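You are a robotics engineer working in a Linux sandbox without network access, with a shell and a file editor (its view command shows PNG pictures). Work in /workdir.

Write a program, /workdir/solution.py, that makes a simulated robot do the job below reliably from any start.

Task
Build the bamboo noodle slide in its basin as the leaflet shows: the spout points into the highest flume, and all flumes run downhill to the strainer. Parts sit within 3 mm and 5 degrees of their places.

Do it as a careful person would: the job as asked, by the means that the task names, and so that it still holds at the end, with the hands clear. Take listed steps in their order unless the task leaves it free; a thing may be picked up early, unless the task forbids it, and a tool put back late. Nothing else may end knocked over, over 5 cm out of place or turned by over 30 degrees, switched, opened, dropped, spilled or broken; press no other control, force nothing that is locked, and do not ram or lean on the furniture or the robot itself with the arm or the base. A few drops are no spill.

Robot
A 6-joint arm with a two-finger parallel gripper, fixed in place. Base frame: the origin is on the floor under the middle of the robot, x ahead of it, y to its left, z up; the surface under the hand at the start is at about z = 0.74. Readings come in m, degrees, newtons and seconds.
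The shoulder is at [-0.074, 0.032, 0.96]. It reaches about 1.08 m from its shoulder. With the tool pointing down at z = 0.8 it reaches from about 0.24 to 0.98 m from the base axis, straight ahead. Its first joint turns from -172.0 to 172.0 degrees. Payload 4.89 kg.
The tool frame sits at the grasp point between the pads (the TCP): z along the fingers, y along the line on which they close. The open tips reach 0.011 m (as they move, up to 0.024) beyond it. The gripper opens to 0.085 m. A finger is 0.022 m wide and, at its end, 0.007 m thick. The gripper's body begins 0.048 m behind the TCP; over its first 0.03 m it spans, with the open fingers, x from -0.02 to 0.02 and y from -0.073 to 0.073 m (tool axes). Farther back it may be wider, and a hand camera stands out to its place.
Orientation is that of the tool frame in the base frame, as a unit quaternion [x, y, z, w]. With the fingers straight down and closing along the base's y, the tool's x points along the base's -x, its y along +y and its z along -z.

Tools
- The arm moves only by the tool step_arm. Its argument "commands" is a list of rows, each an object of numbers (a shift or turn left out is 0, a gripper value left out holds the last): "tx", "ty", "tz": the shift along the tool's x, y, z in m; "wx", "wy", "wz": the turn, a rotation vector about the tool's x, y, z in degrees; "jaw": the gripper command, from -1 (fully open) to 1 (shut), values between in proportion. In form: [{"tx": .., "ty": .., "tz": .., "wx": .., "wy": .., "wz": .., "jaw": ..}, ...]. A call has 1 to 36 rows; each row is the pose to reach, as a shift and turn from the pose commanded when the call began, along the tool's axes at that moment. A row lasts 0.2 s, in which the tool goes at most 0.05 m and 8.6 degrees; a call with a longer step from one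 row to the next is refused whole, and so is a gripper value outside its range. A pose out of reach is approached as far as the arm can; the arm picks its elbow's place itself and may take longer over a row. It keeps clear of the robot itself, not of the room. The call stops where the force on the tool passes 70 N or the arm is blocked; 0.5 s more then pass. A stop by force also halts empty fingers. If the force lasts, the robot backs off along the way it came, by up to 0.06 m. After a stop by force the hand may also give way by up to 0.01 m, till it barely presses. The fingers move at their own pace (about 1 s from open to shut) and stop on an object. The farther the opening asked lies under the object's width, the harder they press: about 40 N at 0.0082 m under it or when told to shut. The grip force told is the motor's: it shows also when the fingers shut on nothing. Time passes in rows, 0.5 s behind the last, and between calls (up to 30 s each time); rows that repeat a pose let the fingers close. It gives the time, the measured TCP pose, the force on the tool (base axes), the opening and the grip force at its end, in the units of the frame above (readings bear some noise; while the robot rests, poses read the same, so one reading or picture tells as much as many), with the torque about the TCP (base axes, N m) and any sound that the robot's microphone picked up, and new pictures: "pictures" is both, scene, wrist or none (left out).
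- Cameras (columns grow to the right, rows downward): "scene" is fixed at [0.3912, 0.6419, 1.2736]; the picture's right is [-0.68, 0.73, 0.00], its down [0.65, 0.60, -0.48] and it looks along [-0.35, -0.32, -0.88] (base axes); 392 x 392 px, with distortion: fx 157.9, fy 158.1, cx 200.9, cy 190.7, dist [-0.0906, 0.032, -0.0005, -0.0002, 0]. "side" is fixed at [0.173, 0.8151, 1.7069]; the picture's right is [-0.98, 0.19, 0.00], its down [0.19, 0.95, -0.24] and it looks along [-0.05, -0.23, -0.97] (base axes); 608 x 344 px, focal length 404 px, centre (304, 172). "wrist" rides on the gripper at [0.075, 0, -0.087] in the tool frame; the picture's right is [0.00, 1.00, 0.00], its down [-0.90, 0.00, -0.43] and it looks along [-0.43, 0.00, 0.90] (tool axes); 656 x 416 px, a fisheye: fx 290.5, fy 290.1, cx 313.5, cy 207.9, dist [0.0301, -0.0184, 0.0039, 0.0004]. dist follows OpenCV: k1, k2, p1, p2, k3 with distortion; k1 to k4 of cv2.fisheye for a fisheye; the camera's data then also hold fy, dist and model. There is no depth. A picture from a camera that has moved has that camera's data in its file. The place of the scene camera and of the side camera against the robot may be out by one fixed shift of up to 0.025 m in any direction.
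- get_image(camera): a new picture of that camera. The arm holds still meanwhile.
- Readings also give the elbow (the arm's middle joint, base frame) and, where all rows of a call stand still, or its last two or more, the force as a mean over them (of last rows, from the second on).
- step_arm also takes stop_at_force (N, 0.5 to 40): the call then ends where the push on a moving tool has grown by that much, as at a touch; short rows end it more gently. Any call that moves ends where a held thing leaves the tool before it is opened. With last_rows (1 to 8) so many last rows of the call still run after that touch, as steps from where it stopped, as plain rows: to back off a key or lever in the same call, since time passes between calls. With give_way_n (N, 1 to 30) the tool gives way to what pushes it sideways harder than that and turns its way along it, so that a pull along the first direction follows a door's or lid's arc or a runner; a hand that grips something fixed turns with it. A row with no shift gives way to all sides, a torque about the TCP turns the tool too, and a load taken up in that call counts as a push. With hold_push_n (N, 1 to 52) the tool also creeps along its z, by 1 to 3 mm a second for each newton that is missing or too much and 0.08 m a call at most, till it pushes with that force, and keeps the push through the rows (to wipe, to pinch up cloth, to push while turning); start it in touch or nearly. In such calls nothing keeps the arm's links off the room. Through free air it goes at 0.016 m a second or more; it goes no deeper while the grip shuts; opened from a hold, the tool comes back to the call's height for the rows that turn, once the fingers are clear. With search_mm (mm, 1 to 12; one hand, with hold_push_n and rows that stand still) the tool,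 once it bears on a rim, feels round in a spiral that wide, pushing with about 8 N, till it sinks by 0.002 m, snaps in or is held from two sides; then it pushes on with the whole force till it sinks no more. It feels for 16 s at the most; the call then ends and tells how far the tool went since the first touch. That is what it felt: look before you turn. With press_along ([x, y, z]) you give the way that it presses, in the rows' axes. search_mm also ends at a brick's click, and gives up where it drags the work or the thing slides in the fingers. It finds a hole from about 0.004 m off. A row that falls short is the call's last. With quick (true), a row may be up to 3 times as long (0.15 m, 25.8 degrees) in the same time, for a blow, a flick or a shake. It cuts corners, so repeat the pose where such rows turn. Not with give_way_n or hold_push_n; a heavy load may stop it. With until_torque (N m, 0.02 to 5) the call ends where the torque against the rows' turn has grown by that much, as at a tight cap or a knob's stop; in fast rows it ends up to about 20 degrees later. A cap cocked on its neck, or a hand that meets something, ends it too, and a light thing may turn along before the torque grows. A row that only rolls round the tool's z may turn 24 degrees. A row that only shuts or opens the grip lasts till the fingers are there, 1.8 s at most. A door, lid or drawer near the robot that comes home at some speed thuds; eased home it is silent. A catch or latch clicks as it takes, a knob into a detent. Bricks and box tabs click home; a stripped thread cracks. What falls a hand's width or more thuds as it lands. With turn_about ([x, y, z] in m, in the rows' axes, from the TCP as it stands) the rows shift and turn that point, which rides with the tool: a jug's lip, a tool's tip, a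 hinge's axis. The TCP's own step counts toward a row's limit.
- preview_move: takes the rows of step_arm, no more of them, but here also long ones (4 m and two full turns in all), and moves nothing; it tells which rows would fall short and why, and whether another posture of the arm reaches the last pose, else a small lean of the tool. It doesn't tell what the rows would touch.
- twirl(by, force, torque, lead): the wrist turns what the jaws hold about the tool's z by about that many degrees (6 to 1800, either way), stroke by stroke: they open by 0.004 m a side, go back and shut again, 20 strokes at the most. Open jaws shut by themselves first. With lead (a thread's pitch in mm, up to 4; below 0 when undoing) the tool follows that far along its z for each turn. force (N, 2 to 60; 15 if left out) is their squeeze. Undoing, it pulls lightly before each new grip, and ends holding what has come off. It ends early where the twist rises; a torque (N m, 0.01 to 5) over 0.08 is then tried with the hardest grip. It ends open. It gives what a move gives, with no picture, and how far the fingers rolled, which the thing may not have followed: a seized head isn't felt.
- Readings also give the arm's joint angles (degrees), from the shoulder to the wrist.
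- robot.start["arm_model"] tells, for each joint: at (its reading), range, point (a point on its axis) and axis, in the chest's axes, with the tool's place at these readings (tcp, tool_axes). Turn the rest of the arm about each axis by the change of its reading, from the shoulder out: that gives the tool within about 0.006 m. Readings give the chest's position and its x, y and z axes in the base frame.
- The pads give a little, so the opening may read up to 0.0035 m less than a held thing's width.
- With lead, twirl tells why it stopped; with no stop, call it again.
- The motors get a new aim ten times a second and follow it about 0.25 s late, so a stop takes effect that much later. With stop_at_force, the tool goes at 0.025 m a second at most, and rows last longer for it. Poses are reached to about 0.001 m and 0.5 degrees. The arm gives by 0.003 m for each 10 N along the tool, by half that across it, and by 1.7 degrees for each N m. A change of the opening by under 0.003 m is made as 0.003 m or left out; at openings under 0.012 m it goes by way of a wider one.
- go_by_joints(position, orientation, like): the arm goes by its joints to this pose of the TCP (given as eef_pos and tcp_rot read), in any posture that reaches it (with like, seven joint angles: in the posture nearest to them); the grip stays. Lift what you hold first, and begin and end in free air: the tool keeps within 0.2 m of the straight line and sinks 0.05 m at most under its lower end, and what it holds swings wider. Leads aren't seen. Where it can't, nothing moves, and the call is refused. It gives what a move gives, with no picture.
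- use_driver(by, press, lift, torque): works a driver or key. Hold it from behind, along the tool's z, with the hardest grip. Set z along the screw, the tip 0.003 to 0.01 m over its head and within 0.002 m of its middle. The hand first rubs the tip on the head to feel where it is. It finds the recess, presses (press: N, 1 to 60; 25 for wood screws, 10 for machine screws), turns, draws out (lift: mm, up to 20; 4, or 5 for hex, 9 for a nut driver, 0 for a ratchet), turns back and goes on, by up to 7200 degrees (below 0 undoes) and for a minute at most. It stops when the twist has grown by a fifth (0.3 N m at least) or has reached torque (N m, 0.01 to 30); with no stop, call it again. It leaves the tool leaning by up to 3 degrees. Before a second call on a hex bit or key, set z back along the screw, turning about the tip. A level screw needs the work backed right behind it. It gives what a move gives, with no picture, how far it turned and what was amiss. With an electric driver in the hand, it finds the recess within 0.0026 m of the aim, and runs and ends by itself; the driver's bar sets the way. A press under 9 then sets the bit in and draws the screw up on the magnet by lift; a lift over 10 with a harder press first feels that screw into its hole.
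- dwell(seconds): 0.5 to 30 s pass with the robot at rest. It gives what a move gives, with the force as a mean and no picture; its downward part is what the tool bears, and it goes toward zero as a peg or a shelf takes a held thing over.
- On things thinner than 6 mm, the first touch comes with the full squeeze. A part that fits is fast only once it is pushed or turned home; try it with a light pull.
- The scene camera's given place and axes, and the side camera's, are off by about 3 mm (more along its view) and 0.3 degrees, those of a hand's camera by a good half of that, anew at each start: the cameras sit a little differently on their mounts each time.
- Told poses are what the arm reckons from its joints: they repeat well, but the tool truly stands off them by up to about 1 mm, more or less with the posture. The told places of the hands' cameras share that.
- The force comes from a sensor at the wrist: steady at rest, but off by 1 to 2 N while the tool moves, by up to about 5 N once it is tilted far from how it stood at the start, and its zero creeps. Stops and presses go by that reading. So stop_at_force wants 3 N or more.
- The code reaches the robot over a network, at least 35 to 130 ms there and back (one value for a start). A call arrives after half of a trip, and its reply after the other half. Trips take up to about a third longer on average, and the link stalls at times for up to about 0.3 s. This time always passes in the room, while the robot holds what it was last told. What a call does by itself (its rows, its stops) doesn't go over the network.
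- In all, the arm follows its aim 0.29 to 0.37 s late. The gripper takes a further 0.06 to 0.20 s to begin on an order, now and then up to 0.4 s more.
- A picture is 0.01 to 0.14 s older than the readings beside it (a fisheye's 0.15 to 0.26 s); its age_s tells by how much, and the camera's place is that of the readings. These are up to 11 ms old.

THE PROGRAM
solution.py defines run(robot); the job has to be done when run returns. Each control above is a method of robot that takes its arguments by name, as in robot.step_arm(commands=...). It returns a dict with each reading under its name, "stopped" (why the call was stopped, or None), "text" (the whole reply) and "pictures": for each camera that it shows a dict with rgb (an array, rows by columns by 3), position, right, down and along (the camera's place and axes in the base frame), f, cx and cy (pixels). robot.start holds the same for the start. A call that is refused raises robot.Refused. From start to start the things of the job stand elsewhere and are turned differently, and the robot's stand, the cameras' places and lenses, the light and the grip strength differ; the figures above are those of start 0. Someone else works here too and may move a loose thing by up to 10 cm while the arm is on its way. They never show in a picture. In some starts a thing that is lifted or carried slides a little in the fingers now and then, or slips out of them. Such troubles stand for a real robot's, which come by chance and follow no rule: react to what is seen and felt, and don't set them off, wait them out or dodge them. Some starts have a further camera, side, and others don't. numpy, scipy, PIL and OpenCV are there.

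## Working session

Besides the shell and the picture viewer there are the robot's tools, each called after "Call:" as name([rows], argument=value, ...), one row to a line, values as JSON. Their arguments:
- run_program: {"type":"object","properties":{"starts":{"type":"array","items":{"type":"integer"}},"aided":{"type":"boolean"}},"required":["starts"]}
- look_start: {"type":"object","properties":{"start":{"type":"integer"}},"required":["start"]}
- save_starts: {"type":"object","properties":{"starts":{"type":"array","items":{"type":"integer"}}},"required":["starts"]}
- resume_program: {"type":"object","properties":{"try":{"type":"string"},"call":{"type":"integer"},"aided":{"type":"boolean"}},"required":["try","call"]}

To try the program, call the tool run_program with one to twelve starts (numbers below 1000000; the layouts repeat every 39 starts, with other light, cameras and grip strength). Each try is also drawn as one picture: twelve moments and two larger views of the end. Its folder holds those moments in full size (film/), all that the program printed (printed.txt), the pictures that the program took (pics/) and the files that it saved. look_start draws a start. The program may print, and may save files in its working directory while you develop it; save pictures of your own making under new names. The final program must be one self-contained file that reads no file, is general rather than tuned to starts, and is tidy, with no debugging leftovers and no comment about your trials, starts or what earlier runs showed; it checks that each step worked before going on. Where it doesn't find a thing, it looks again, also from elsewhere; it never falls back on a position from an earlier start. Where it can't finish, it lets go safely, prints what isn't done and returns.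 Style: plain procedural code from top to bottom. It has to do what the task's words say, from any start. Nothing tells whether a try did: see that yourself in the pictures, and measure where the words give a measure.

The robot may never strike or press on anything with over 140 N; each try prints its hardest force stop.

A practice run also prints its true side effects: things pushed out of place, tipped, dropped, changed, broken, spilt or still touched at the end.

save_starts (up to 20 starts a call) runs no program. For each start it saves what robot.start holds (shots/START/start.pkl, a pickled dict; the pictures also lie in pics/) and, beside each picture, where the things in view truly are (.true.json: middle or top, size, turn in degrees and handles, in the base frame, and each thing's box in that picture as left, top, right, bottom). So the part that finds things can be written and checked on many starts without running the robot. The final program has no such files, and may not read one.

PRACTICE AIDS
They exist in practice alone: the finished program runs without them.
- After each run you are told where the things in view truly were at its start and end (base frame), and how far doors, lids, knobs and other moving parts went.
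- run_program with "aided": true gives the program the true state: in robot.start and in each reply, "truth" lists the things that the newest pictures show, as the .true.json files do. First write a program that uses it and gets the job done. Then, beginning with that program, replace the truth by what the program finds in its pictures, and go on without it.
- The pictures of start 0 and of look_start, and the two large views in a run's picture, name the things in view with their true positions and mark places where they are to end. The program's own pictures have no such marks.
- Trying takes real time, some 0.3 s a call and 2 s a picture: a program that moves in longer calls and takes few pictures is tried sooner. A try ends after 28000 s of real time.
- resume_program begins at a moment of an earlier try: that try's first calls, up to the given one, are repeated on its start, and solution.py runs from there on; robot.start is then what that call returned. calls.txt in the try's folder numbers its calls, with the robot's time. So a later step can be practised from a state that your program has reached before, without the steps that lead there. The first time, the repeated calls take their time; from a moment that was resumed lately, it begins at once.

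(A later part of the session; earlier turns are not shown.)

```bash
cd /workdir; wc -l src/*; cat src/a_model.py src/b_plan.py
```

```text
  124 src/a_model.py
  319 src/b_plan.py
   76 src/c_move.py
   86 src/d_shape.py
  221 src/e_see.py
  136 src/f_find.py
  349 src/g_job.py
   82 src/proto.py
   67 src/z_dbg.py
 1460 total
"""Builds the bamboo noodle slide in its basin, in the order of the leaflet.

The wrist camera finds the parts and measures them, on the table and in the
hand.  Every move is checked against a model of the hand, the arm and the
table.  Lengths are in metres, angles in degrees.
"""
import functools

import cv2
import numpy as np
from scipy import ndimage
from scipy.spatial.transform import Rotation

# ---------------------------------------------------------------- the kit
# A part's frame has its origin in the middle of its underside and z up.
# A flume's x runs downhill, the cup's x along its spout.
POST_HEIGHT = {"short post": 0.028, "medium post": 0.070, "tall post": 0.112, "riser": 0.168}
POST_RADIUS = 0.013
PEG_HEIGHT = 0.011
FLUME_RIM = 0.0429
FLUME_SLOPE = 0.098
FLUME_FOOT = 0.040
WIDTH = {**{kind: 0.026 for kind in POST_HEIGHT}, "flume": 0.042, "spout cup": 0.040, "strainer": 0.056}
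ROUND = [*POST_HEIGHT, "strainer"]
BY_SIZE = ["flume", "strainer", "spout cup", "riser", "tall post", "medium post", "short post"]
BASIN_SIZE = np.array([0.256, 0.211])
BASIN_FLOOR = 0.008
BASIN_PEGS = np.array([(78, -68), (-2, -68), (88, -26), (88, 54), (46, 62), (-34, 62), (-95, 62)]) / 1000
BASIN_RING = np.array([-0.059, -0.062])

# The leaflet's steps: part, place in the basin, height over its floor, turn.
STEPS = [
    ("strainer", BASIN_RING, 0.0, None),
    ("short post", BASIN_PEGS[0], 0.0, None),
    ("short post", BASIN_PEGS[1], 0.0, None),
    ("flume", BASIN_PEGS[0:2].mean(0), POST_HEIGHT["short post"], 180),
    ("medium post", BASIN_PEGS[2], 0.0, None),
    ("medium post", BASIN_PEGS[3], 0.0, None),
    ("flume", BASIN_PEGS[2:4].mean(0), POST_HEIGHT["medium post"], -90),
    ("tall post", BASIN_PEGS[4], 0.0, None),
    ("tall post", BASIN_PEGS[5], 0.0, None),
    ("flume", BASIN_PEGS[4:6].mean(0), POST_HEIGHT["tall post"], 0),
    ("riser", BASIN_PEGS[6], 0.0, None),
    ("spout cup", BASIN_PEGS[6], POST_HEIGHT["riser"], 0),
]

RESTS_UNDER = {1: 3, 2: 3, 4: 6, 5: 6, 7: 9, 8: 9, 10: 11}

# How far off a first guess of a pose may be, in mm along and degrees about x, y and z.
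STANDING = (10, 10, 0, 0, 0, 10)
FALLEN = (10, 10, 6, 10, 10, 10)
SEATED = (1, 1, 4, 2, 2, 4)
MOUNT = (2, 2, 2, 0.2, 0.2, 0.2)

# ---------------------------------------------------------------- the robot
OPEN = 0.085
TABLE_HEIGHT = 0.74
UPPER_ARM, FOREARM, ARM_OFFSET, WRIST_LINK, TOOL_LENGTH = 0.425, 0.392, 0.134, 0.100, 0.242
MAST = np.array([-0.135, -0.185])  # from the first joint's axis
APPROACH, RELEASE = 0.016, 0.010  # how much wider than a part the fingers open
HOVER, LIFT, SIGHT, NEAR = 0.055, 0.018, 0.035, 0.016  # heights over a grasp or a place
HIGH = 0.33
NUDGES = np.array([(0, 0, 0), (0, 0, 0), (2, 0, 0), (-2, 0, 0), (0, 2, 0), (0, -2, 0)]) / 1000

# Stands for pictures: along the basin, toward the leaflet, over the table, and the hand's turn.
OVERVIEW = [(0.17, 0.04, HIGH, 0), (0.17, -0.12, HIGH, 0), (0, -0.10, HIGH, 0), (-0.17, -0.12, HIGH, 0),
            (-0.17, 0.04, HIGH, 0)]
SECOND_LOOKS = [[(x, y, 0.26, yaw) for x, y, yaw in ((-0.22, 0.05, 45), (-0.22, -0.18, 0), (0, -0.22, 0),
                                                     (0.22, -0.18, 0), (0.22, 0.05, -45), (0, 0, 0))],
                [(x, y, HIGH, yaw) for x, y, yaw in ((0.15, 0, -90), (0.15, -0.2, -90), (0, -0.1, -90),
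                                                     (0, -0.1, 90), (-0.15, -0.2, 90), (-0.15, 0, 90))]]
CLOSE_LOOKS = [(0, 0, 0.17, yaw) for yaw in (-70, 0, 90)]
UP = np.array([0.0, 0.0, 1.0])
FINGERS_DOWN = np.diag([1.0, -1.0, -1.0])


# ---------------------------------------------------------------- geometry
def turn(axis, degrees):
    return Rotation.from_rotvec(np.multiply.outer(degrees, axis), degrees=True).as_matrix()


def spin(degrees):
    return turn(UP, degrees)


def unit(v):
    return v / np.maximum(np.linalg.norm(v, axis=-1, keepdims=True), 1e-12)


def frame(p=(0, 0, 0), R=np.eye(3)):
    T = np.eye(4)
    T[:3, :3], T[:3, 3] = R, p
    return T


def shifted(T, shift):
    return frame(T[:3, 3] + shift, T[:3, :3])


def apply(T, points):
    return points @ T[:3, :3].T + T[:3, 3]


def angle_between(a, b):
    return np.degrees(np.arccos(np.clip(np.sum(unit(a) * unit(b), axis=-1), -1, 1)))


def heading(v):
    return np.degrees(np.arctan2(v[..., 1], v[..., 0]))


def wrap(degrees):
    return (degrees + 180) % 360 - 180


def plane_grid(centre, radius, pitch, z):
    steps = np.arange(-radius, radius + pitch / 2, pitch)
    x, y = np.meshgrid(centre[0] + steps, centre[1] + steps)
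    return np.dstack([x, y, np.full(x.shape, z)])


def circle(radius, z, n, centre=(0, 0)):
    a = (np.arange(n) + 0.5) * 2 * np.pi / n
    return np.stack([centre[0] + radius * np.cos(a), centre[1] + radius * np.sin(a), np.full(n, z)], 1)


# ---------------------------------------------------------------- room for the hand
def tip_travel(width):
    """How far the fingertips have come forward at this opening."""
    return np.sqrt(0.0575 ** 2 - (width / 2 - 0.005) ** 2) - 0.0436


def hand_boxes(width):
    """Middles and half sizes of boxes that cover the hand, in the tool frame."""
    e, h = tip_travel(width), width / 2
    boxes = [(-0.020, 0.020, -0.040, 0.040, -0.100, -0.048), (-0.039, 0.039, -0.028, 0.028, -0.24, -0.085),
             (-0.028, 0.028, -0.039, 0.039, -0.24, -0.085), (0.030, 0.100, -0.020, 0.020, -0.135, -0.078),
             (-0.058, -0.030, -0.025, 0.025, -0.125, -0.078)]
    for x, inner, outer, back, front in ((0.011, h, h + 0.008, e - 0.005, e + 0.011),
                                         (0.011, h, h + 0.014, e - 0.027, e - 0.005),
                                         (0.020, h, h + 0.031, -0.055, e - 0.025),
                                         (0.015, 0.030, 0.072, -0.097, -0.048)):
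        boxes += [(-x, x, inner, outer, back, front), (-x, x, -outer, -inner, back, front)]
    boxes = np.array(boxes)
    return (boxes[:, 1::2] + boxes[:, ::2]) / 2, (boxes[:, 1::2] - boxes[:, ::2]) / 2


def balls(kind, T):
    """Rows of x, y, z and radius that cover a thing at the pose T."""
    if kind in POST_HEIGHT:
        rows = [(0, 0, z, POST_RADIUS) for z in np.arange(POST_HEIGHT[kind] - 0.002, 0.004, -0.007)]
    elif kind == "flume":
        rows = [(x, y, FLUME_RIM - x * FLUME_SLOPE - z, 0.008) for x in np.linspace(-0.069, 0.069, 15)
                for y, z in ((-0.014, 0.006), (0, 0.013), (0.014, 0.006))]
        rows += [(x, 0, 0.011, 0.013) for x in (-FLUME_FOOT, FLUME_FOOT)]
    elif kind == "spout cup":
        rows = [(*p, 0.008) for z in (0.007, 0.023, 0.039) for p in circle(0.013, z, 9)]
        rows += [(x, 0, 0.030 - 0.3 * x, 0.007) for x in (0.025, 0.035, 0.044)]
    elif kind == "strainer":
        rows = [(*p, 0.008) for z in (0.007, 0.027) for p in circle(0.021, z, 14)]
    elif kind == "basin":
        rows = [(x, y, 0.017, 0.005) for x in np.linspace(-0.128, 0.128, 33) for y in (-0.107, 0.107)]
        rows += [(x, y, 0.017, 0.005) for x in (-0.129, 0.129) for y in np.linspace(-0.1, 0.1, 26)]
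        rows += [(x, y, 0.014, 0.006) for x, y in BASIN_PEGS]
    elif kind == "leaflet":
        rows = [(x, 0.589 * s + 0.022, 0.808 * s - 0.016, 0.032) for x in np.linspace(-0.185, 0.185, 14)
                for s in np.linspace(0.02, 0.305, 11)]
        rows += [(0, 50.193, 0.2, 50)]  # the wall that it leans on
    else:  # the robot's stand and foot
        rows = [(x, 0.080, -0.175, 0.03) for x in np.linspace(-0.15, 0.085, 9)]
        rows += [(0.085, y, -0.175, 0.03) for y in np.linspace(-0.2, 0.05, 9)]
        rows += [(0, 0, z, 0.08) for z in (-0.12, -0.06, 0.0)]
    rows = np.array(rows, float)
    rows[:, :3] = apply(T, rows[:, :3])
    return rows


def things_but(world, *left_out):
    """The known things, without some."""
    things = [world["basin"], world["leaflet"], *world["parts"]]
    return [thing for thing in things if thing and not any(thing is other for other in left_out)]


def obstacles(world, without=None):
    rows = [balls(thing["kind"], thing["pose"]) for thing in things_but(world, without)]
    return np.vstack([balls("stand", frame(world["shoulder"])), *rows])


def arm_posture(world, poses):
    """For tool poses: whether the arm reaches them, its first and last joint, and points on its wrist."""
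    z = poses[:, :3, 2]
    wrist = poses[:, :3, 3] - TOOL_LENGTH * z - world["shoulder"]
    radius = np.maximum(np.hypot(wrist[:, 0], wrist[:, 1]), ARM_OFFSET + 1e-6)
    first = np.arctan2(wrist[:, 1], wrist[:, 0]) - np.arcsin(ARM_OFFSET / radius)
    out = np.stack([np.cos(first), np.sin(first), 0 * first], 1)
    side = np.cross(UP, out)
    link = np.cross(side, z)
    bend = np.linalg.norm(link, axis=1)
    link = unit(link)
    last = np.degrees(np.arctan2(-np.sum(link * poses[:, :3, 1], 1), np.sum(link * poses[:, :3, 0], 1)))
    forearm_end = wrist + WRIST_LINK * link - ARM_OFFSET * side
    ahead, reach = np.sum(forearm_end * out, 1), np.linalg.norm(forearm_end, axis=1)
    cosine = (UPPER_ARM ** 2 + reach ** 2 - FOREARM ** 2) / (2 * UPPER_ARM * reach)
    elbow = UPPER_ARM * np.sin(np.arctan2(ahead, forearm_end[:, 2]) - np.arccos(np.clip(cosine, -1, 1)))
    mast_ahead, mast_side = out[:, :2] @ MAST, side[:, :2] @ MAST
    mast_gap = np.hypot(np.maximum(np.minimum(elbow, 0) - mast_ahead, 0), mast_side - np.clip(mast_side, 0, 0.14))
    good = ((reach > 0.162) & (reach < 0.806) & (ahead > 0.06) & (np.abs(last) < 168)
            & (bend > 0.35) & (mast_gap > 0.116))
    joints = np.stack([wrist, wrist + WRIST_LINK * link, forearm_end], 1) + world["shoulder"]
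    return good, np.degrees(first), last, joints


def clearance(world, poses, width, things, load=None):
    """The smallest gap between the things and the hand, the wrist or the load, for each tool pose."""
    middle, half = hand_boxes(width)
    gaps = np.full(len(poses), 0.04)
    for i, (T, joints) in enumerate(zip(poses, arm_posture(world, poses)[3])):
        local = (things[:, :3] - T[:3, 3]) @ T[:3, :3]
        near = np.all(np.abs(local - (0.02, 0, -0.1)) < np.add((0.11, 0.10, 0.16), things[:, 3:]), axis=1)
        if near.any():
            d = np.abs(local[near, None] - middle) - half
            d = np.linalg.norm(np.maximum(d, 0), axis=2) + np.minimum(d.max(2), 0) - things[near, 3:]
            gaps[i] = min(gaps[i], d.min())
        d = np.linalg.norm(things[:, None, :3] - joints, axis=2) - things[:, 3:] - 0.065
        gaps[i] = min(gaps[i], d.min(), joints[:, 2].min() - 0.065 - world["table"])
        if load is not None:
            near = np.all((local > load[:, :3].min(0) - 0.08) & (local < load[:, :3].max(0) + 0.08), axis=1)
            if near.any():
                d = np.linalg.norm(local[near, None] - load[:, :3], axis=2) - things[near, 3:] - load[:, 3]
                gaps[i] = min(gaps[i], d.min())
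    return gaps


def height_over_table(world, poses, width, load=None):
    middle, half = hand_boxes(width)
    up = poses[:, 2, :3]
    low = (up @ middle.T - np.abs(up) @ half.T).min(1)
    if load is not None:
        low = np.minimum(low, (up @ load[:, :3].T - load[:, 3]).min(1))
    return poses[:, 2, 3] + low - world["table"]


# ---------------------------------------------------------------- routes
def to_state(world, T):
    """A tool pose as position, lean and turn, with the turn in the range of the last joint."""
    back = -T[:3, 2]
    lean = unit(np.cross(UP, back)) * angle_between(UP, back)
    yaw = heading(Rotation.from_rotvec(-lean, degrees=True).apply(T[:3, 0]))
    _, first, last, _ = arm_posture(world, T[None])
    near = 180 + first[0] - last[0]
    return np.r_[T[:3, 3], lean[:2], near + wrap(yaw - near)]


def to_poses(states):
    poses = np.tile(np.eye(4), (len(states), 1, 1))
    lean = Rotation.from_rotvec(states[:, 3:6] * (1, 1, 0), degrees=True).as_matrix()
    poses[:, :3, :3], poses[:, :3, 3] = lean @ spin(states[:, 5]) @ FINGERS_DOWN, states[:, :3]
    return poses


def between(a, b, step, step_turn, ease=False):
    """Tool poses on the way from state a (left out) to state b."""
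    d = b - a
    n = int(np.ceil(max(np.linalg.norm(d[:3]) / step, (np.hypot(d[3], d[4]) + abs(d[5])) / step_turn, 1)))
    t = np.arange(1, n + 1) / n
    return to_poses(a + np.outer(t * t * (3 - 2 * t) if ease else t, d))


def find_route(world, start, goal, width, things, load=None):
    """States that lead up, across and down from one tool pose to another, or None."""
    margin = 0.015
    a, b = to_state(world, start), to_state(world, goal)
    at_ends = np.minimum(clearance(world, np.array([start, goal]), width, things, load) - 0.001, margin)
    needs = (at_ends[0], margin, at_ends[1])
    rng = np.random.default_rng(0)
    low, high = sorted((a[2], b[2]))
    heights = np.r_[np.arange(low, high, 0.02), np.arange(high, max(high + 0.01, 1.16), 0.015)]
    if load is None:  # an empty hand goes over all parts, should one have been moved
        heights = sorted(heights, key=lambda z: max(z - world["table"] - 0.23, 9 * (world["table"] + 0.23 - z)))
    for z in heights:
        checks = 0
        for k in range(25):
            via = np.array([a, b])
            via[:, 2] = np.maximum(via[:, 2], z)
            via[:, :2] += rng.normal(0, 0.005 * k, (2, 2)) * (rng.random((2, 1)) < 0.7)
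            path = [a, *via, b]
            legs = {i: between(path[i], path[i + 1], 0.015, 8) for i in (1, 0, 2)
                    if np.abs(path[i + 1] - path[i]).max() > 1e-6}
            if not all(arm_posture(world, leg)[0].all() for leg in legs.values()):
                continue
            if 1 in legs and height_over_table(world, legs[1], width, load).min() < 0.010:
                break
            if all(clearance(world, leg[part::4], width, things, load).min(initial=1) >= needs[i]
                   for part in range(4) for i, leg in legs.items()):
                return [a] + [path[i + 1] for i in sorted(legs)]
            checks += 1
            if k == 0 or checks == 3:
                break
    return None


# ---------------------------------------------------------------- grasps and plans
@functools.cache
def grasps(kind):
    """Tool poses in the frame of a part, the width that each grips, and how awkward each is."""
    around, leans, rolls, shifts = range(0, 360, 10), (0, 12, -12, 24, -24), (0,), [(0, 0)]
    if kind in POST_HEIGHT:
        height, leans = max(POST_HEIGHT[kind] - 0.014, 0.025), leans + (36, -36)
        shifts += [(0, 0.008)] if kind != "short post" else []
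    elif kind == "flume":
        height, around, rolls = FLUME_RIM + 0.003, (0, 180), (0, 8, -8, 16, -16)
        shifts += [(x, -x * FLUME_SLOPE) for x in (0.015, -0.015, 0.03, -0.03)]
    elif kind == "spout cup":
        height, around = 0.038, (0, 180, 20, -20, 160, -160, 40, -40, 140, -140)
    else:
        height = 0.032
    yaw, lean, roll, x, z = np.array([(y, l, r, *s) for y in around for l in leans for r in rolls for s in shifts]).T
    holds = np.tile(np.eye(4), (len(yaw), 1, 1))
    holds[:, :3, :3] = spin(yaw) @ turn((0, 1, 0), lean) @ turn((1, 0, 0), roll) @ FINGERS_DOWN
    pads = tip_travel(WIDTH[kind]) - 0.008
    holds[:, :3, 3] = np.stack([x, 0 * x, height + z], 1) - pads * holds[:, :3, 2]
    spout_hidden = (kind == "spout cup") * (np.abs(wrap(yaw)) > 90)
    return holds, WIDTH[kind], 0.15 * np.abs(lean) + 0.5 * np.abs(roll) + 150 * np.hypot(x, z) + 4 * spout_hidden


def step_pose(world, step):
    _, xy, z, yaw = STEPS[step]
    return world["basin"]["pose"] @ frame((*xy, BASIN_FLOOR + z), spin(yaw or 0))


def alike(kind, pose):
    """The poses in which an upright part looks the same as in this one."""
    return np.array([pose @ frame(R=spin(yaw)) for yaw in (range(0, 360, 15) if kind in ROUND else [0])])


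def room_above(world, poses, width, things):
    """The smallest gap on the way straight down to each tool pose; negative where the arm can't go."""
    gaps = np.full(len(poses), 0.04)
    for height in (0, HOVER, HOVER / 2):
        live = np.flatnonzero(gaps > 0)
        raised = poses[live] + frame(height * UP) - np.eye(4)
        good = arm_posture(world, raised)[0] & (height_over_table(world, raised, width) > 0.003)
        gaps[live[~good]] = -1
        gaps[live[good]] = np.minimum(gaps[live[good]], clearance(world, raised[good], width, things))
    return gaps


def best_goal(world, goals, hold, width, things, tool):
    """The goal that leaves the hand most room and turns it least from a tool pose, and its merit; or None."""
    places = goals @ hold
    room = room_above(world, places, width + RELEASE, things)
    turning = np.abs(arm_posture(world, places)[2] - arm_posture(world, tool[None])[2])
    merits = np.where(room > 0.002, 1000 * np.minimum(room, 0.008) - 0.01 * turning, -np.inf)
    return (goals[np.argmax(merits)], merits.max()) if room.max() > 0.002 else None


def plan_transfer(world, part, goals):
    """The best way to hold a part so as to take it and set it down at one of the goals, or None."""
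    things = obstacles(world, part)
    holds, width, awkward = grasps(part["kind"])
    picks = part["pose"] @ holds
    gaps = room_above(world, picks, width + APPROACH, things)
    merits = 1000 * np.minimum(gaps, 0.010) - awkward - 0.005 * np.abs(arm_posture(world, picks)[2])
    for tried in part.get("tried", []):  # another side is worth a try where one has failed
        merits -= 5 * (np.sum(picks[:, :3, :3] * tried[:3, :3], (1, 2)) > 2.7)
    plans = []
    for i in [i for i in np.argsort(-merits) if gaps[i] > 0.002]:
        best = best_goal(world, goals, holds[i], width, things, picks[i])
        if best:
            plans.append({"part": part, "hold": holds[i], "width": width, "goals": goals, "goal": best[0],
                          "merit": merits[i] + best[1]})
        if len(plans) == 30:
            break
    for plan in sorted(plans, key=lambda plan: -plan["merit"]):
        pick, place = part["pose"] @ plan["hold"], plan["goal"] @ plan["hold"]
        load = balls(part["kind"], np.linalg.inv(plan["hold"]))
        if (find_route(world, shifted(pick, LIFT * UP), shifted(place, SIGHT * UP), width, things, load)
                and find_route(world, world["tool"], shifted(pick, HOVER * UP), width + APPROACH, obstacles(world))):
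            return plan
    return None


def gap_between(a, b):
    """The smallest gap between two sets of balls."""
    return (np.linalg.norm(a[:, None, :3] - b[:, :3], axis=2) - a[:, 3:] - b[:, 3]).min()


def off_basin(world, pose):
    """How far outside the basin's walls a pose lies."""
    return np.max(np.abs(np.linalg.inv(world["basin"]["pose"]) @ pose)[:2, 3] - BASIN_SIZE / 2)


def plan_step(world, step):
    """The best plan that brings a loose part straight to the place of a step, or None."""
    kind, pose = STEPS[step][0], step_pose(world, step)
    space = np.vstack([balls(kind, shifted(pose, z * UP)) for z in (0, SIGHT / 2, SIGHT)])
    loose = [part for part in world["parts"] if part["step"] is None]
    in_the_way = [part for part in loose if gap_between(space, balls(part["kind"], part["pose"])) < 0.002]
    plans = [plan_transfer(world, part, alike(kind, pose)) for part in loose
             if part["kind"] == kind and all(other is part for other in in_the_way)]
    plans = [{**plan, "step": step} for plan in plans if plan]
    urgency = 200 if kind == "flume" else 20  # what lies next to the basin gets hemmed in as the slide grows
    return max(plans, key=lambda plan: plan["merit"] - urgency * off_basin(world, plan["part"]["pose"]), default=None)


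def free_places(world, part):
    """Upright poses for a part on the table, where the kit lay; those with most room around come first."""
    things = obstacles(world, part)
    things = things[things[:, 2] - things[:, 3] < world["table"] + 0.2]
    ranked = []
    for cell in plane_grid(world["basin"]["pose"][:3, 3], 0.36, 0.03, world["table"]).reshape(-1, 3):
        if off_basin(world, frame(cell)) < 0.025:
            continue
        for yaw in [0] if part["kind"] in ROUND else range(0, 360, 30):
            pose = frame(cell, spin(yaw))
            space = balls(part["kind"], pose)
            if all(cv2.pointPolygonTest(world["kit area"], point, False) > 0 for point in space[::3, :2].tolist()):
                ranked.append((min(gap_between(space[::2], things), 0.05)
                               - 0.05 * np.linalg.norm(cell - part["pose"][:3, 3]), pose))
    return [pose for merit, pose in sorted(ranked, key=lambda entry: -entry[0]) if merit > 0]


def covered(world, part):
    """Whether another part sits on this one."""
    return part["step"] is not None and any(other["step"] == RESTS_UNDER.get(part["step"], -1) for other in world["parts"])


def plan_detour(world, step):
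    """A plan to set a part aside, the step's own or one in its way, after which the step can be done; or None."""
    kind = STEPS[step][0]
    wanted = [part for part in world["parts"] if part["kind"] == kind and part["step"] is None]
    spots = [part["pose"][:3, 3] for part in wanted] + [step_pose(world, step)[:3, 3]]
    movable = [part for part in world["parts"] if not covered(world, part)]
    movable.sort(key=lambda part: (part["step"] is not None, np.linalg.norm(spots - part["pose"][:3, 3], axis=1).min()))
    for part in movable:
        others = [other for other in world["parts"] if other is not part]
        if not any(part is other for other in wanted) and not plan_step({**world, "parts": others}, step):
            continue
        for pose in free_places(world, part)[:30]:
            plan = plan_transfer(world, part, alike(part["kind"], pose))
            if plan and plan_step({**world, "parts": others + [{**part, "pose": pose, "step": None}]}, step):
                return {**plan, "step": None}
    return None
```

```bash
cd /workdir; cat src/c_move.py src/d_shape.py src/e_see.py
```

```text
# ---------------------------------------------------------------- moving
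class Setback(Exception):
    """Things are not as they were thought to be."""


def tool_pose(reply):
    return frame(reply["eef_pos"], Rotation.from_quat(reply["tcp_rot"]).as_matrix())


def forget(world, part):
    world["parts"] = [other for other in world["parts"] if other is not part]


def take_in(world, reply):
    world["tool"], world["opening"] = tool_pose(reply), reply["gripper_width"]
    if world["held"]:
        world["held"]["pose"] = world["tool"] @ world["in hand"]
        if world["opening"] < world["grip"] - min(0.008, 0.6 * world["grip"]):
            lost, world["held"] = world["held"], None
            forget(world, lost)
            raise Setback(f"the {lost['kind']} slipped out of the fingers")


def send(robot, world, poses, opening=None, **options):
    """Runs through tool poses, one a row.  True where nothing stopped the arm."""
    for first in range(0, len(poses), 20):
        rows = []
        for T in np.linalg.inv(world["tool"]) @ np.array(poses[first:first + 20]):
            values = np.r_[T[:3, 3], Rotation.from_matrix(T[:3, :3]).as_rotvec(degrees=True)]
            rows.append(dict(zip(("tx", "ty", "tz", "wx", "wy", "wz"), values.tolist())))
            if opening is not None:
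                rows[-1]["jaw"] = float(np.clip(1 - 2 * opening / OPEN, -1, 1))
        try:
            reply = robot.step_arm(commands=rows, **options)
        except robot.Refused as refusal:
            raise Setback(f"a move was refused ({refusal})") from None
        take_in(world, reply)
        if reply["stopped"] or "stopped in row" in reply["text"] or "out of reach" in reply["text"]:
            return False
    return True


def glide(robot, world, goal):
    """A straight, eased move."""
    poses = between(to_state(world, world["tool"]), to_state(world, goal), 0.015, 5, ease=True)
    if not send(robot, world, [*poses, goal]):
        raise Setback("the arm was stopped")


def feel_down(robot, world, depth, force):
    """Lowers the hand slowly.  True where it came to bear on something."""
    steps = np.linspace(0, depth, int(depth / 0.003) + 2)[1:]
    return not send(robot, world, [shifted(world["tool"], -z * UP) for z in steps], stop_at_force=force)


def rise(robot, world, height):
    glide(robot, world, shifted(world["tool"], height * UP))


def travel(robot, world, goal, opening=None):
    """Goes to a tool pose by a way that keeps the hand and its load clear.  False where there is none."""
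    held = world["held"]
    load = balls(held["kind"], world["in hand"]) if held else None
    route = find_route(world, world["tool"], goal, max(world["opening"], opening or 0), obstacles(world, held), load)
    if route is None:
        return False
    poses = [T for a, b in zip(route, route[1:]) for T in between(a, b, 0.022 if held else 0.031, 5, ease=True)]
    if not send(robot, world, [*poses, goal], opening):
        raise Setback("the arm was stopped")
    return True


def set_opening(robot, world, opening):
    send(robot, world, [world["tool"]], opening)


# ---------------------------------------------------------------- shapes
# A surface is a pair of arrays: quadrilaterals and their colours.  Profiles are in mm.
GREEN, STRAW, BROWN, WHITE, GREY, PAPER = range(1, 7)


def skin(grid, colours, T=np.eye(4)):
    """The bands between the rows of a grid of points, cut up into short pieces."""
    rows, paints = [grid[0]], []
    for a, b, colour in zip(grid, grid[1:], colours):
        n = int(np.linalg.norm(b - a, axis=1).max() // 9) + 1
        rows += [a + (b - a) * k / n for k in range(1, n + 1)]
        paints += [colour] * n
    grid = apply(T, np.array(rows) / 1000)
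    quads = np.stack([grid[:-1, :-1], grid[:-1, 1:], grid[1:, 1:], grid[1:, :-1]], 2)
    return quads.reshape(-1, 4, 3), np.repeat(paints, grid.shape[1] - 1)


def lathe(profile, colours, T=np.eye(4), n=24, arc=360):
    """Turns rows of radius and height about z."""
    radius, height = np.array(profile, float).T
    a = np.radians(np.linspace(0, arc, n + 1))
    grid = np.stack([np.outer(radius, np.cos(a)), np.outer(radius, np.sin(a)), np.outer(height, np.ones(n + 1))], 2)
    return skin(grid, np.broadcast_to(colours, len(profile) - 1), T)


def post_surfaces(height):
    profile, colours = [(0, 0), (13, 0)], [GREEN]
    for node in np.arange(34.8, height - 10, 42):
        profile += [(13, node - 2), (13.9, node), (13, node + 2)]
        colours += [GREEN, STRAW, STRAW]
    profile += [(radius, height + z) for radius, z in ((13, 0), (5, 0), (5, 8.2), (3, 10.8), (0, 10.8))]
    return [lathe(profile, colours + [GREEN, GREEN, STRAW, STRAW, STRAW])]


def flume_surfaces():
    outer, inner, end, wall = 21.1, 17.4, 75.6, -71.5
    T = frame((0.0012, 0, FLUME_RIM), turn((0, 1, 0), 5.6) @ np.array([[0, 0, 1], [-1, 0, 0], [0, -1, 0]]))
    pipe = [(0, -end), (outer, -end), (outer, end), (inner, end), (inner, wall), (0, wall)]
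    rim = np.array([[(outer, 0, end), (inner, 0, end)], [(outer, 0, -end), (inner, 0, wall)],
                    [(-outer, 0, -end), (-inner, 0, wall)], [(-outer, 0, end), (-inner, 0, end)]])
    feet = [lathe([(0, 0), (11.9, 0), (11.9, 12), (10.4, 24 - 1000 * x * FLUME_SLOPE)], BROWN, frame((x, 0, 0)))
            for x in (-FLUME_FOOT, FLUME_FOOT)]
    return [lathe(pipe, [STRAW, GREEN, STRAW, STRAW, STRAW], T, 16, 180), skin(rim, [STRAW] * 3, T), *feet]


def basin_surfaces():
    square = np.array([(1, -1), (1, 1), (-1, 1), (-1, -1), (1, -1)])
    square = np.vstack([np.linspace(a, b, 20, endpoint=False) for a, b in zip(square, square[1:])] + [square[:1]])
    loops = [(128.1, 105.6, 0), (128.1, 105.6, 19.5), (124.5, 102.2, 19.5), (124.5, 102.2, 8), (0, 0, 8)]
    tray = skin(np.array([np.c_[square * (x, y), np.full(len(square), z)] for x, y, z in loops]), [GREY] * 4)
    ring = lathe([(28.9, 0), (28.9, 5.9), (25.8, 5.9), (25.8, 0)], WHITE, frame((*BASIN_RING, BASIN_FLOOR)), 36)
    peg = [(4.6, 0), (4.6, 9.1), (3, 13.3), (0, 13.3)]
    return [tray, ring] + [lathe(peg, WHITE, frame((*xy, BASIN_FLOOR)), 16) for xy in BASIN_PEGS]


def surfaces_of(kind):
    if kind in POST_HEIGHT:
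        return post_surfaces(1000 * POST_HEIGHT[kind])
    if kind == "flume":
        return flume_surfaces()
    if kind == "spout cup":
        return [lathe([(0, 0), (20, 0), (20, 45.6), (16.7, 45.6), (16.7, 17.9), (0, 17.9)], BROWN, n=32),
                lathe([(5.4, 19), (5.4, 49), (0, 49)], GREEN, frame((0, 0, 0.0272), turn((0, 1, 0), 100)), 16)]
    if kind == "strainer":
        return [lathe([(0, 0), (22.9, 0), (22.9, 8.2), (27.9, 8.2), (28.6, 34.6), (24, 34.6), (24, 11), (0, 11)],
                      BROWN, n=36)]
    if kind == "basin":
        return basin_surfaces()
    sheet = np.array([[(x, 0.589 * s, 0.808 * s) for x in np.linspace(-210, 210, 29)] for s in (0, 328)])
    return [skin(sheet, [PAPER])]


@functools.cache
def shape(kind):
    """The faces of a thing and their edges, with the face that lies across each edge."""
    quads, colours = (np.concatenate(arrays) for arrays in zip(*surfaces_of(kind)))
    areas = np.cross(quads[:, 2] - quads[:, 0], quads[:, 3] - quads[:, 1]) / 2
    ends = np.stack([quads, np.roll(quads, -1, 1)], 2).reshape(-1, 2, 3)
    keys = np.unique(np.round(ends.mean(1) * 1e5 + 0.123), axis=0, return_inverse=True)[1].ravel()
    faces = np.arange(len(keys)) // 4
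    across = np.where(np.bincount(keys)[keys] == 2, np.bincount(keys, faces)[keys] - faces, faces).astype(int)
    real = np.linalg.norm(ends[:, 1] - ends[:, 0], axis=1) > 1e-5
    return {"quads": quads, "colours": colours, "middles": quads.mean(1), "normals": unit(areas),
            "areas": np.linalg.norm(areas, axis=1), "ends": ends[real], "faces": faces[real], "across": across[real]}


# ---------------------------------------------------------------- pictures
def project(view, points):
    """Columns and rows at which the fisheye shows points of the base frame."""
    p = (points - view["pose"][:3, 3]) @ view["pose"][:3, :3]
    radius = np.hypot(p[..., 0], p[..., 1]) + 1e-12
    angle = np.arctan2(radius, p[..., 2])
    scale = angle * np.polyval([*view["dist"][::-1], 1], np.minimum(angle, 1.4) ** 2) / radius
    return view["centre"] + view["focal"] * p[..., :2] * scale[..., None]


def pick_pixels(image, pixels):
    """Nearest pixels; those outside the picture are taken from its border."""
    column = np.clip(np.rint(pixels[..., 0]), 0, image.shape[1] - 1).astype(int)
    row = np.clip(np.rint(pixels[..., 1]), 0, image.shape[0] - 1).astype(int)
    return image[row, column]


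def ramp(values, low, high):
    return np.clip((values - low) / (high - low), 0, 1)


def without_cast(rgb, where):
    """Evens out red and blue so that the cooler, plain areas of a picture look about grey."""
    red, _, blue = rgb[where & (rgb.min(2) > 40) & (rgb.max(2) < 248)].T.astype(float)
    cast = np.quantile(np.log(red / blue), 0.3) + 0.05 if len(red) else 0
    gains = np.exp(np.clip(cast, -0.25, 0.25) * np.array([-0.5, 0, 0.5]))
    return np.minimum(rgb * gains, 250 * gains.min()).astype(np.float32)


def likeness(rgb):
    """How much each pixel looks plain, green, straw and brown."""
    smooth = cv2.GaussianBlur(rgb, (0, 0), 0.7)
    red, green, blue = np.moveaxis(np.log((smooth + 8) / np.maximum(280 - smooth, 20)), 2, 0)
    yellow = (red + green) / 2 - blue
    hue = np.degrees(np.arctan2(red - green, np.maximum(yellow, 0.01)))
    bamboo = ramp(yellow + 0.25 * np.maximum(green - red - 0.35, 0), 0.18, 0.42)
    warm = bamboo * ramp(hue, -22, -10)
    return np.dstack([1 - bamboo, bamboo * ramp(hue, -8, -20), warm * ramp(hue, 40, 16),
                      warm * ramp(hue, -8, 13)]).astype(np.float32)


def make_view(reply, mount=np.eye(4)):
    picture = reply["pictures"]["wrist"]
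    told = frame(picture["position"], np.column_stack([picture[axis] for axis in ("right", "down", "along")]))
    told[:3, :3] = Rotation.from_matrix(told[:3, :3]).as_matrix()
    view = {"told": told, "pose": told @ mount, "dist": picture["dist"], "centre": np.array([picture["cx"], picture["cy"]]),
            "focal": np.array([picture["f"], picture["fy"]])}
    rows, columns = np.indices(picture["rgb"].shape[:2])
    free = (np.hypot(columns - picture["cx"], rows - picture["cy"]) < 1.1 * picture["f"]).astype(np.uint8)
    free[[0, 1, -2, -1]] = free[:, [0, 1, -2, -1]] = 0
    signs = np.array([(x, y, z) for x in (-1, 1) for y in (-1, 1) for z in (-1, 0, 1)])
    for middle, half in zip(*hand_boxes(reply["gripper_width"])):
        if middle[2] > -0.08:
            corners = project(view, apply(tool_pose(reply), middle + signs * (half + 0.001)))
            cv2.fillConvexPoly(free, cv2.convexHull(np.rint(corners).astype(np.int32)), 0)
    view["free"] = free > 0
    balanced = without_cast(picture["rgb"], view["free"])
    view["likes"] = likeness(balanced)
    view["light"] = balanced.mean(2)
    view["tones"] = balanced ** 2 @ np.float32([[0.33, 0.9, 0.4], [0.34, -0.9, 0.4], [0.33, 0, -0.8]])
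    return view


def extent(view, thing):
    """The corners of the box that a thing takes up in a picture."""
    pixels = project(view, apply(thing["pose"], shape(thing["kind"])["middles"][::5]))
    return pixels.min(0) - 15, pixels.max(0) + 15


def may_glare(colours, normals):
    """The level top of a post can mirror a lamp and lose its colour."""
    return (colours == GREEN) & (normals[:, 2] > 0.95)


def draw(view, things, around):
    """Which face shows in each pixel around some of the things, and what there is to know about those faces."""
    eye = view["pose"][:3, 3]
    boxes = np.array([extent(view, thing) for thing in around]).reshape(-1, 2, 2)
    low, high = np.maximum(boxes[:, 0].min(0, initial=1e4), 0), np.minimum(boxes[:, 1].max(0, initial=0), 700)
    layers = []
    for number, thing in enumerate(things):
        model, T = shape(thing["kind"]), thing["pose"]
        first, last = extent(view, thing)
        if (last < low).any() or (first > high).any():
            continue
        middles, normals = apply(T, model["middles"]), model["normals"] @ T[:3, :3].T
        ahead = (unit(middles - eye) @ view["pose"][:3, 2] > 0.3) & (np.sum(normals * (eye - middles), 1) > 0)
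        layers.append((project(view, apply(T, model["quads"][ahead])), middles[ahead], normals[ahead],
                       model["colours"][ahead], np.full(ahead.sum(), number)))
    layers.append((np.zeros((1, 4, 2)), np.zeros((1, 3)), np.zeros((1, 3)), [0], [-1]))
    corners, middles, normals, colours, owners = (np.concatenate(arrays) for arrays in zip(*layers))
    distance = np.linalg.norm(middles - eye, axis=1) + 0.02 * (colours >= GREY) * (normals[:, 2] > 0.5)
    canvas = np.full(view["free"].shape, -1, np.int32)
    corners = np.rint(corners * 16).astype(np.int32)
    wanted = np.flatnonzero(np.all((corners.max(1) > 16 * low) & (corners.min(1) < 16 * high), axis=1))
    for face in wanted[np.argsort(-distance[wanted])].tolist():
        cv2.fillConvexPoly(canvas, corners[face], face, shift=4)
    return {"faces": canvas, "middles": middles, "normals": normals, "colours": colours, "owners": owners,
            "glossy": may_glare(colours, normals)}


def outline(view, thing, drawing):
    """Visible points on the edges of a thing, the outward direction in the picture, and the colours on both sides."""
    model, T = shape(thing["kind"]), thing["pose"]
    eye = apply(np.linalg.inv(T), view["pose"][:3, 3])
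    front = np.sum(model["normals"] * (eye - model["middles"]), 1) > 0
    own, other = model["faces"], model["across"]
    crease = np.sum(model["normals"][own] * model["normals"][other], 1) < 0.5
    border = (model["colours"][own] != model["colours"][other]) | crease
    live = front[own] & (~front[other] | border & (own < other) | (own == other))
    ends, colours = model["ends"][live], model["colours"][own[live]]
    pixels = project(view, apply(T, ends))
    along = pixels[:, 1] - pixels[:, 0]
    lengths = np.linalg.norm(along, axis=1)
    counts = np.clip(np.ceil(lengths / 3), 1, 8).astype(int)
    edge = np.repeat(np.arange(len(ends)), counts)
    share = (np.arange(len(edge)) - (np.cumsum(counts) - counts)[edge] + 0.5) / counts[edge]
    out = unit(along[edge, ::-1] * (-1, 1))
    places = apply(T, ends[edge, 0] + share[:, None] * (ends[edge, 1] - ends[edge, 0]))
    pixels = project(view, places)
    inner, outer = (pick_pixels(drawing["faces"], pixels + side * out) for side in (-1.5, 1.8))
    visible = np.sum((places - drawing["middles"][outer]) * drawing["normals"][outer], 1) > -0.0007
    visible &= drawing["colours"][inner] == colours[edge]
    visible &= pick_pixels(view["free"], pixels + 3 * out) & pick_pixels(view["free"], pixels - 3 * out)
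    edges = {"places": places, "out": out, "pixels": pixels, "inner": colours[edge],
             "outer": drawing["colours"][outer], "glossy": drawing["glossy"][inner], "lengths": (lengths / counts)[edge]}
    return {name: values[visible] for name, values in edges.items()}


def match_edges(view, edges, reach):
    """How far outward of each drawn edge the picture has one of that sort, and how clear that is."""
    steps = np.arange(-reach - 2.5, reach + 2.6, 0.5)
    at = (edges["pixels"][:, None] + steps[:, None] * edges["out"][:, None]).astype(np.float32)
    tones, likes = (cv2.remap(view[name], at, None, cv2.INTER_LINEAR) for name in ("tones", "likes"))
    change = (tones[:, 2:-6] - tones[:, 6:-2]) / (2 * np.sqrt(tones[..., :1].mean(1, keepdims=True) + 130))
    strength = np.linalg.norm(change, axis=2)
    inner, outer = edges["inner"][:, None], edges["outer"][:, None]
    own = np.take_along_axis(likes, np.where(inner < WHITE, inner, 0)[..., None], 2)[..., 0]
    inside, outside = own[:, :-8], own[:, 8:]
    fitting = np.where((inner == outer) | (inner >= WHITE), inside, np.maximum(inside - 0.85 * outside, 0))
    fitting *= (inner != WHITE) | (outer == WHITE) | (change[..., 0] > 0)
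    peaks = (strength[:, 1:-1] >= strength[:, :-2]) & (strength[:, 1:-1] > strength[:, 2:])
    peaks &= pick_pixels(view["free"], at[:, 5:-5])
    clear = peaks * fitting[:, 1:-1] * strength[:, 1:-1] / (strength[:, 1:-1] + 15) * (strength[:, 1:-1] > 6)
    best = np.argmax(clear * (1 - 0.4 * np.abs(steps[5:-5]) / reach), axis=1)
    rows = np.arange(len(best))
    before, peak, after = (strength[rows, best + k] for k in range(3))
    return steps[5 + best] + 0.25 * (after - before) / np.maximum(2 * peak - before - after, 1e-6), clear[rows, best]


def motion(values):
    """The pose that a shift in mm and a turn in degrees make."""
    return frame(values[:3] / 1000, Rotation.from_rotvec(values[3:6], degrees=True).as_matrix())


def leverage(slopes, places, axes):
    """Pixels that edges move outward for each mm and degree of a motion along and about some axes."""
    return np.hstack([slopes @ axes[:3, :3] / 1000,
                      np.radians(np.cross(places - axes[:3, 3], slopes) @ axes[:3, :3])])


def fit(views, group, others, spread, reaches=(9, 6, 4, 2.5, 2), axes=None, mount_spread=(0,) * 6):
    """Moves a group of things as one until their edges lie on those in the pictures.

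    A spread tells how far off a pose may be, in mm along and degrees about the axes.
    Returns the correction for the camera's mount and how uncertain the group's pose remains.
    """
    axes = frame(group[0]["pose"][:3, 3]) if axes is None else axes
    origins = [np.linalg.inv(axes) @ thing["pose"] for thing in group]
    cameras = [view["pose"] for view in views]
    stiffness = 1 / np.maximum(np.r_[spread, mount_spread], 1e-4) ** 2
    total, information = np.zeros(12), np.diag(stiffness)
    for reach in reaches:
        rows = [np.zeros((0, 14))]
        for view in views:
            drawing = draw(view, group + others, group)
            for thing in group:
                edges = outline(view, thing, drawing)
                if len(edges["out"]) > 3:
                    offsets, clear = match_edges(view, edges, reach)
                    moved = project(view, edges["places"] + 1e-5 * np.eye(3)[:, None]) - edges["pixels"]
                    slopes = np.sum(moved * edges["out"], 2).T / 1e-5
                    trust = np.where((edges["inner"] == edges["outer"]) & (reach > 3), 0.15, 1)
                    rows.append(np.c_[leverage(slopes, edges["places"], shifted(axes, axes[:3, :3] @ total[:3] / 1000)),
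                                      -leverage(slopes, edges["places"], view["pose"]),
                                      offsets, clear * trust * edges["lengths"] / 3])
        rows = np.vstack(rows)
        step = np.zeros(12)
        for scale in reach * np.array([1, 0.5, 0.33, 0.33, 0.33]):
            weights = rows[:, 13] / (1 + ((rows[:, 12] - rows[:, :12] @ step) / scale) ** 2) ** 2
            information = rows[:, :12].T @ (rows[:, :12] * weights[:, None]) + np.diag(stiffness)
            step = np.linalg.solve(information, rows[:, :12].T @ (weights * rows[:, 12]) - stiffness * total)
        total += step
        for thing, origin in zip(group, origins):
            thing["pose"] = axes @ motion(total) @ origin
        for view, camera in zip(views, cameras):
            view["pose"] = camera @ motion(total[6:])
    return motion(total[6:]), np.sqrt(np.diag(np.linalg.inv(information))[:6])


def judge(views, thing, others):
    """How many pixels of a thing should show, the share that has its colours, and the share of its outline found."""
    pixels = coloured = length = found = 0
    for view in views:
        drawing = draw(view, [thing] + others, [thing])
        shown = (drawing["owners"][drawing["faces"]] == 0) & view["free"]
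        faces = drawing["faces"][shown]
        colours = drawing["colours"][faces]
        likes = view["likes"][shown][np.arange(len(faces)), np.where(colours < WHITE, colours, 0)]
        pixels += np.where(drawing["glossy"][faces], likes, 1).sum()
        coloured += likes.sum()
        edges = outline(view, thing, drawing)
        if len(edges["out"]):
            offsets, clear = match_edges(view, edges, 2)
            hits = ramp(clear, 0.05, 0.2) * ramp(np.abs(offsets), 1.8, 0.8)
            counted = edges["lengths"] * np.where(edges["inner"] != edges["outer"], 1, 0.5 * (edges["inner"] < WHITE))
            length += counted @ np.where(edges["glossy"], np.maximum(hits, 0.3), 1)
            found += counted @ hits
    return pixels, coloured / max(pixels, 1), found / max(length, 1)
```

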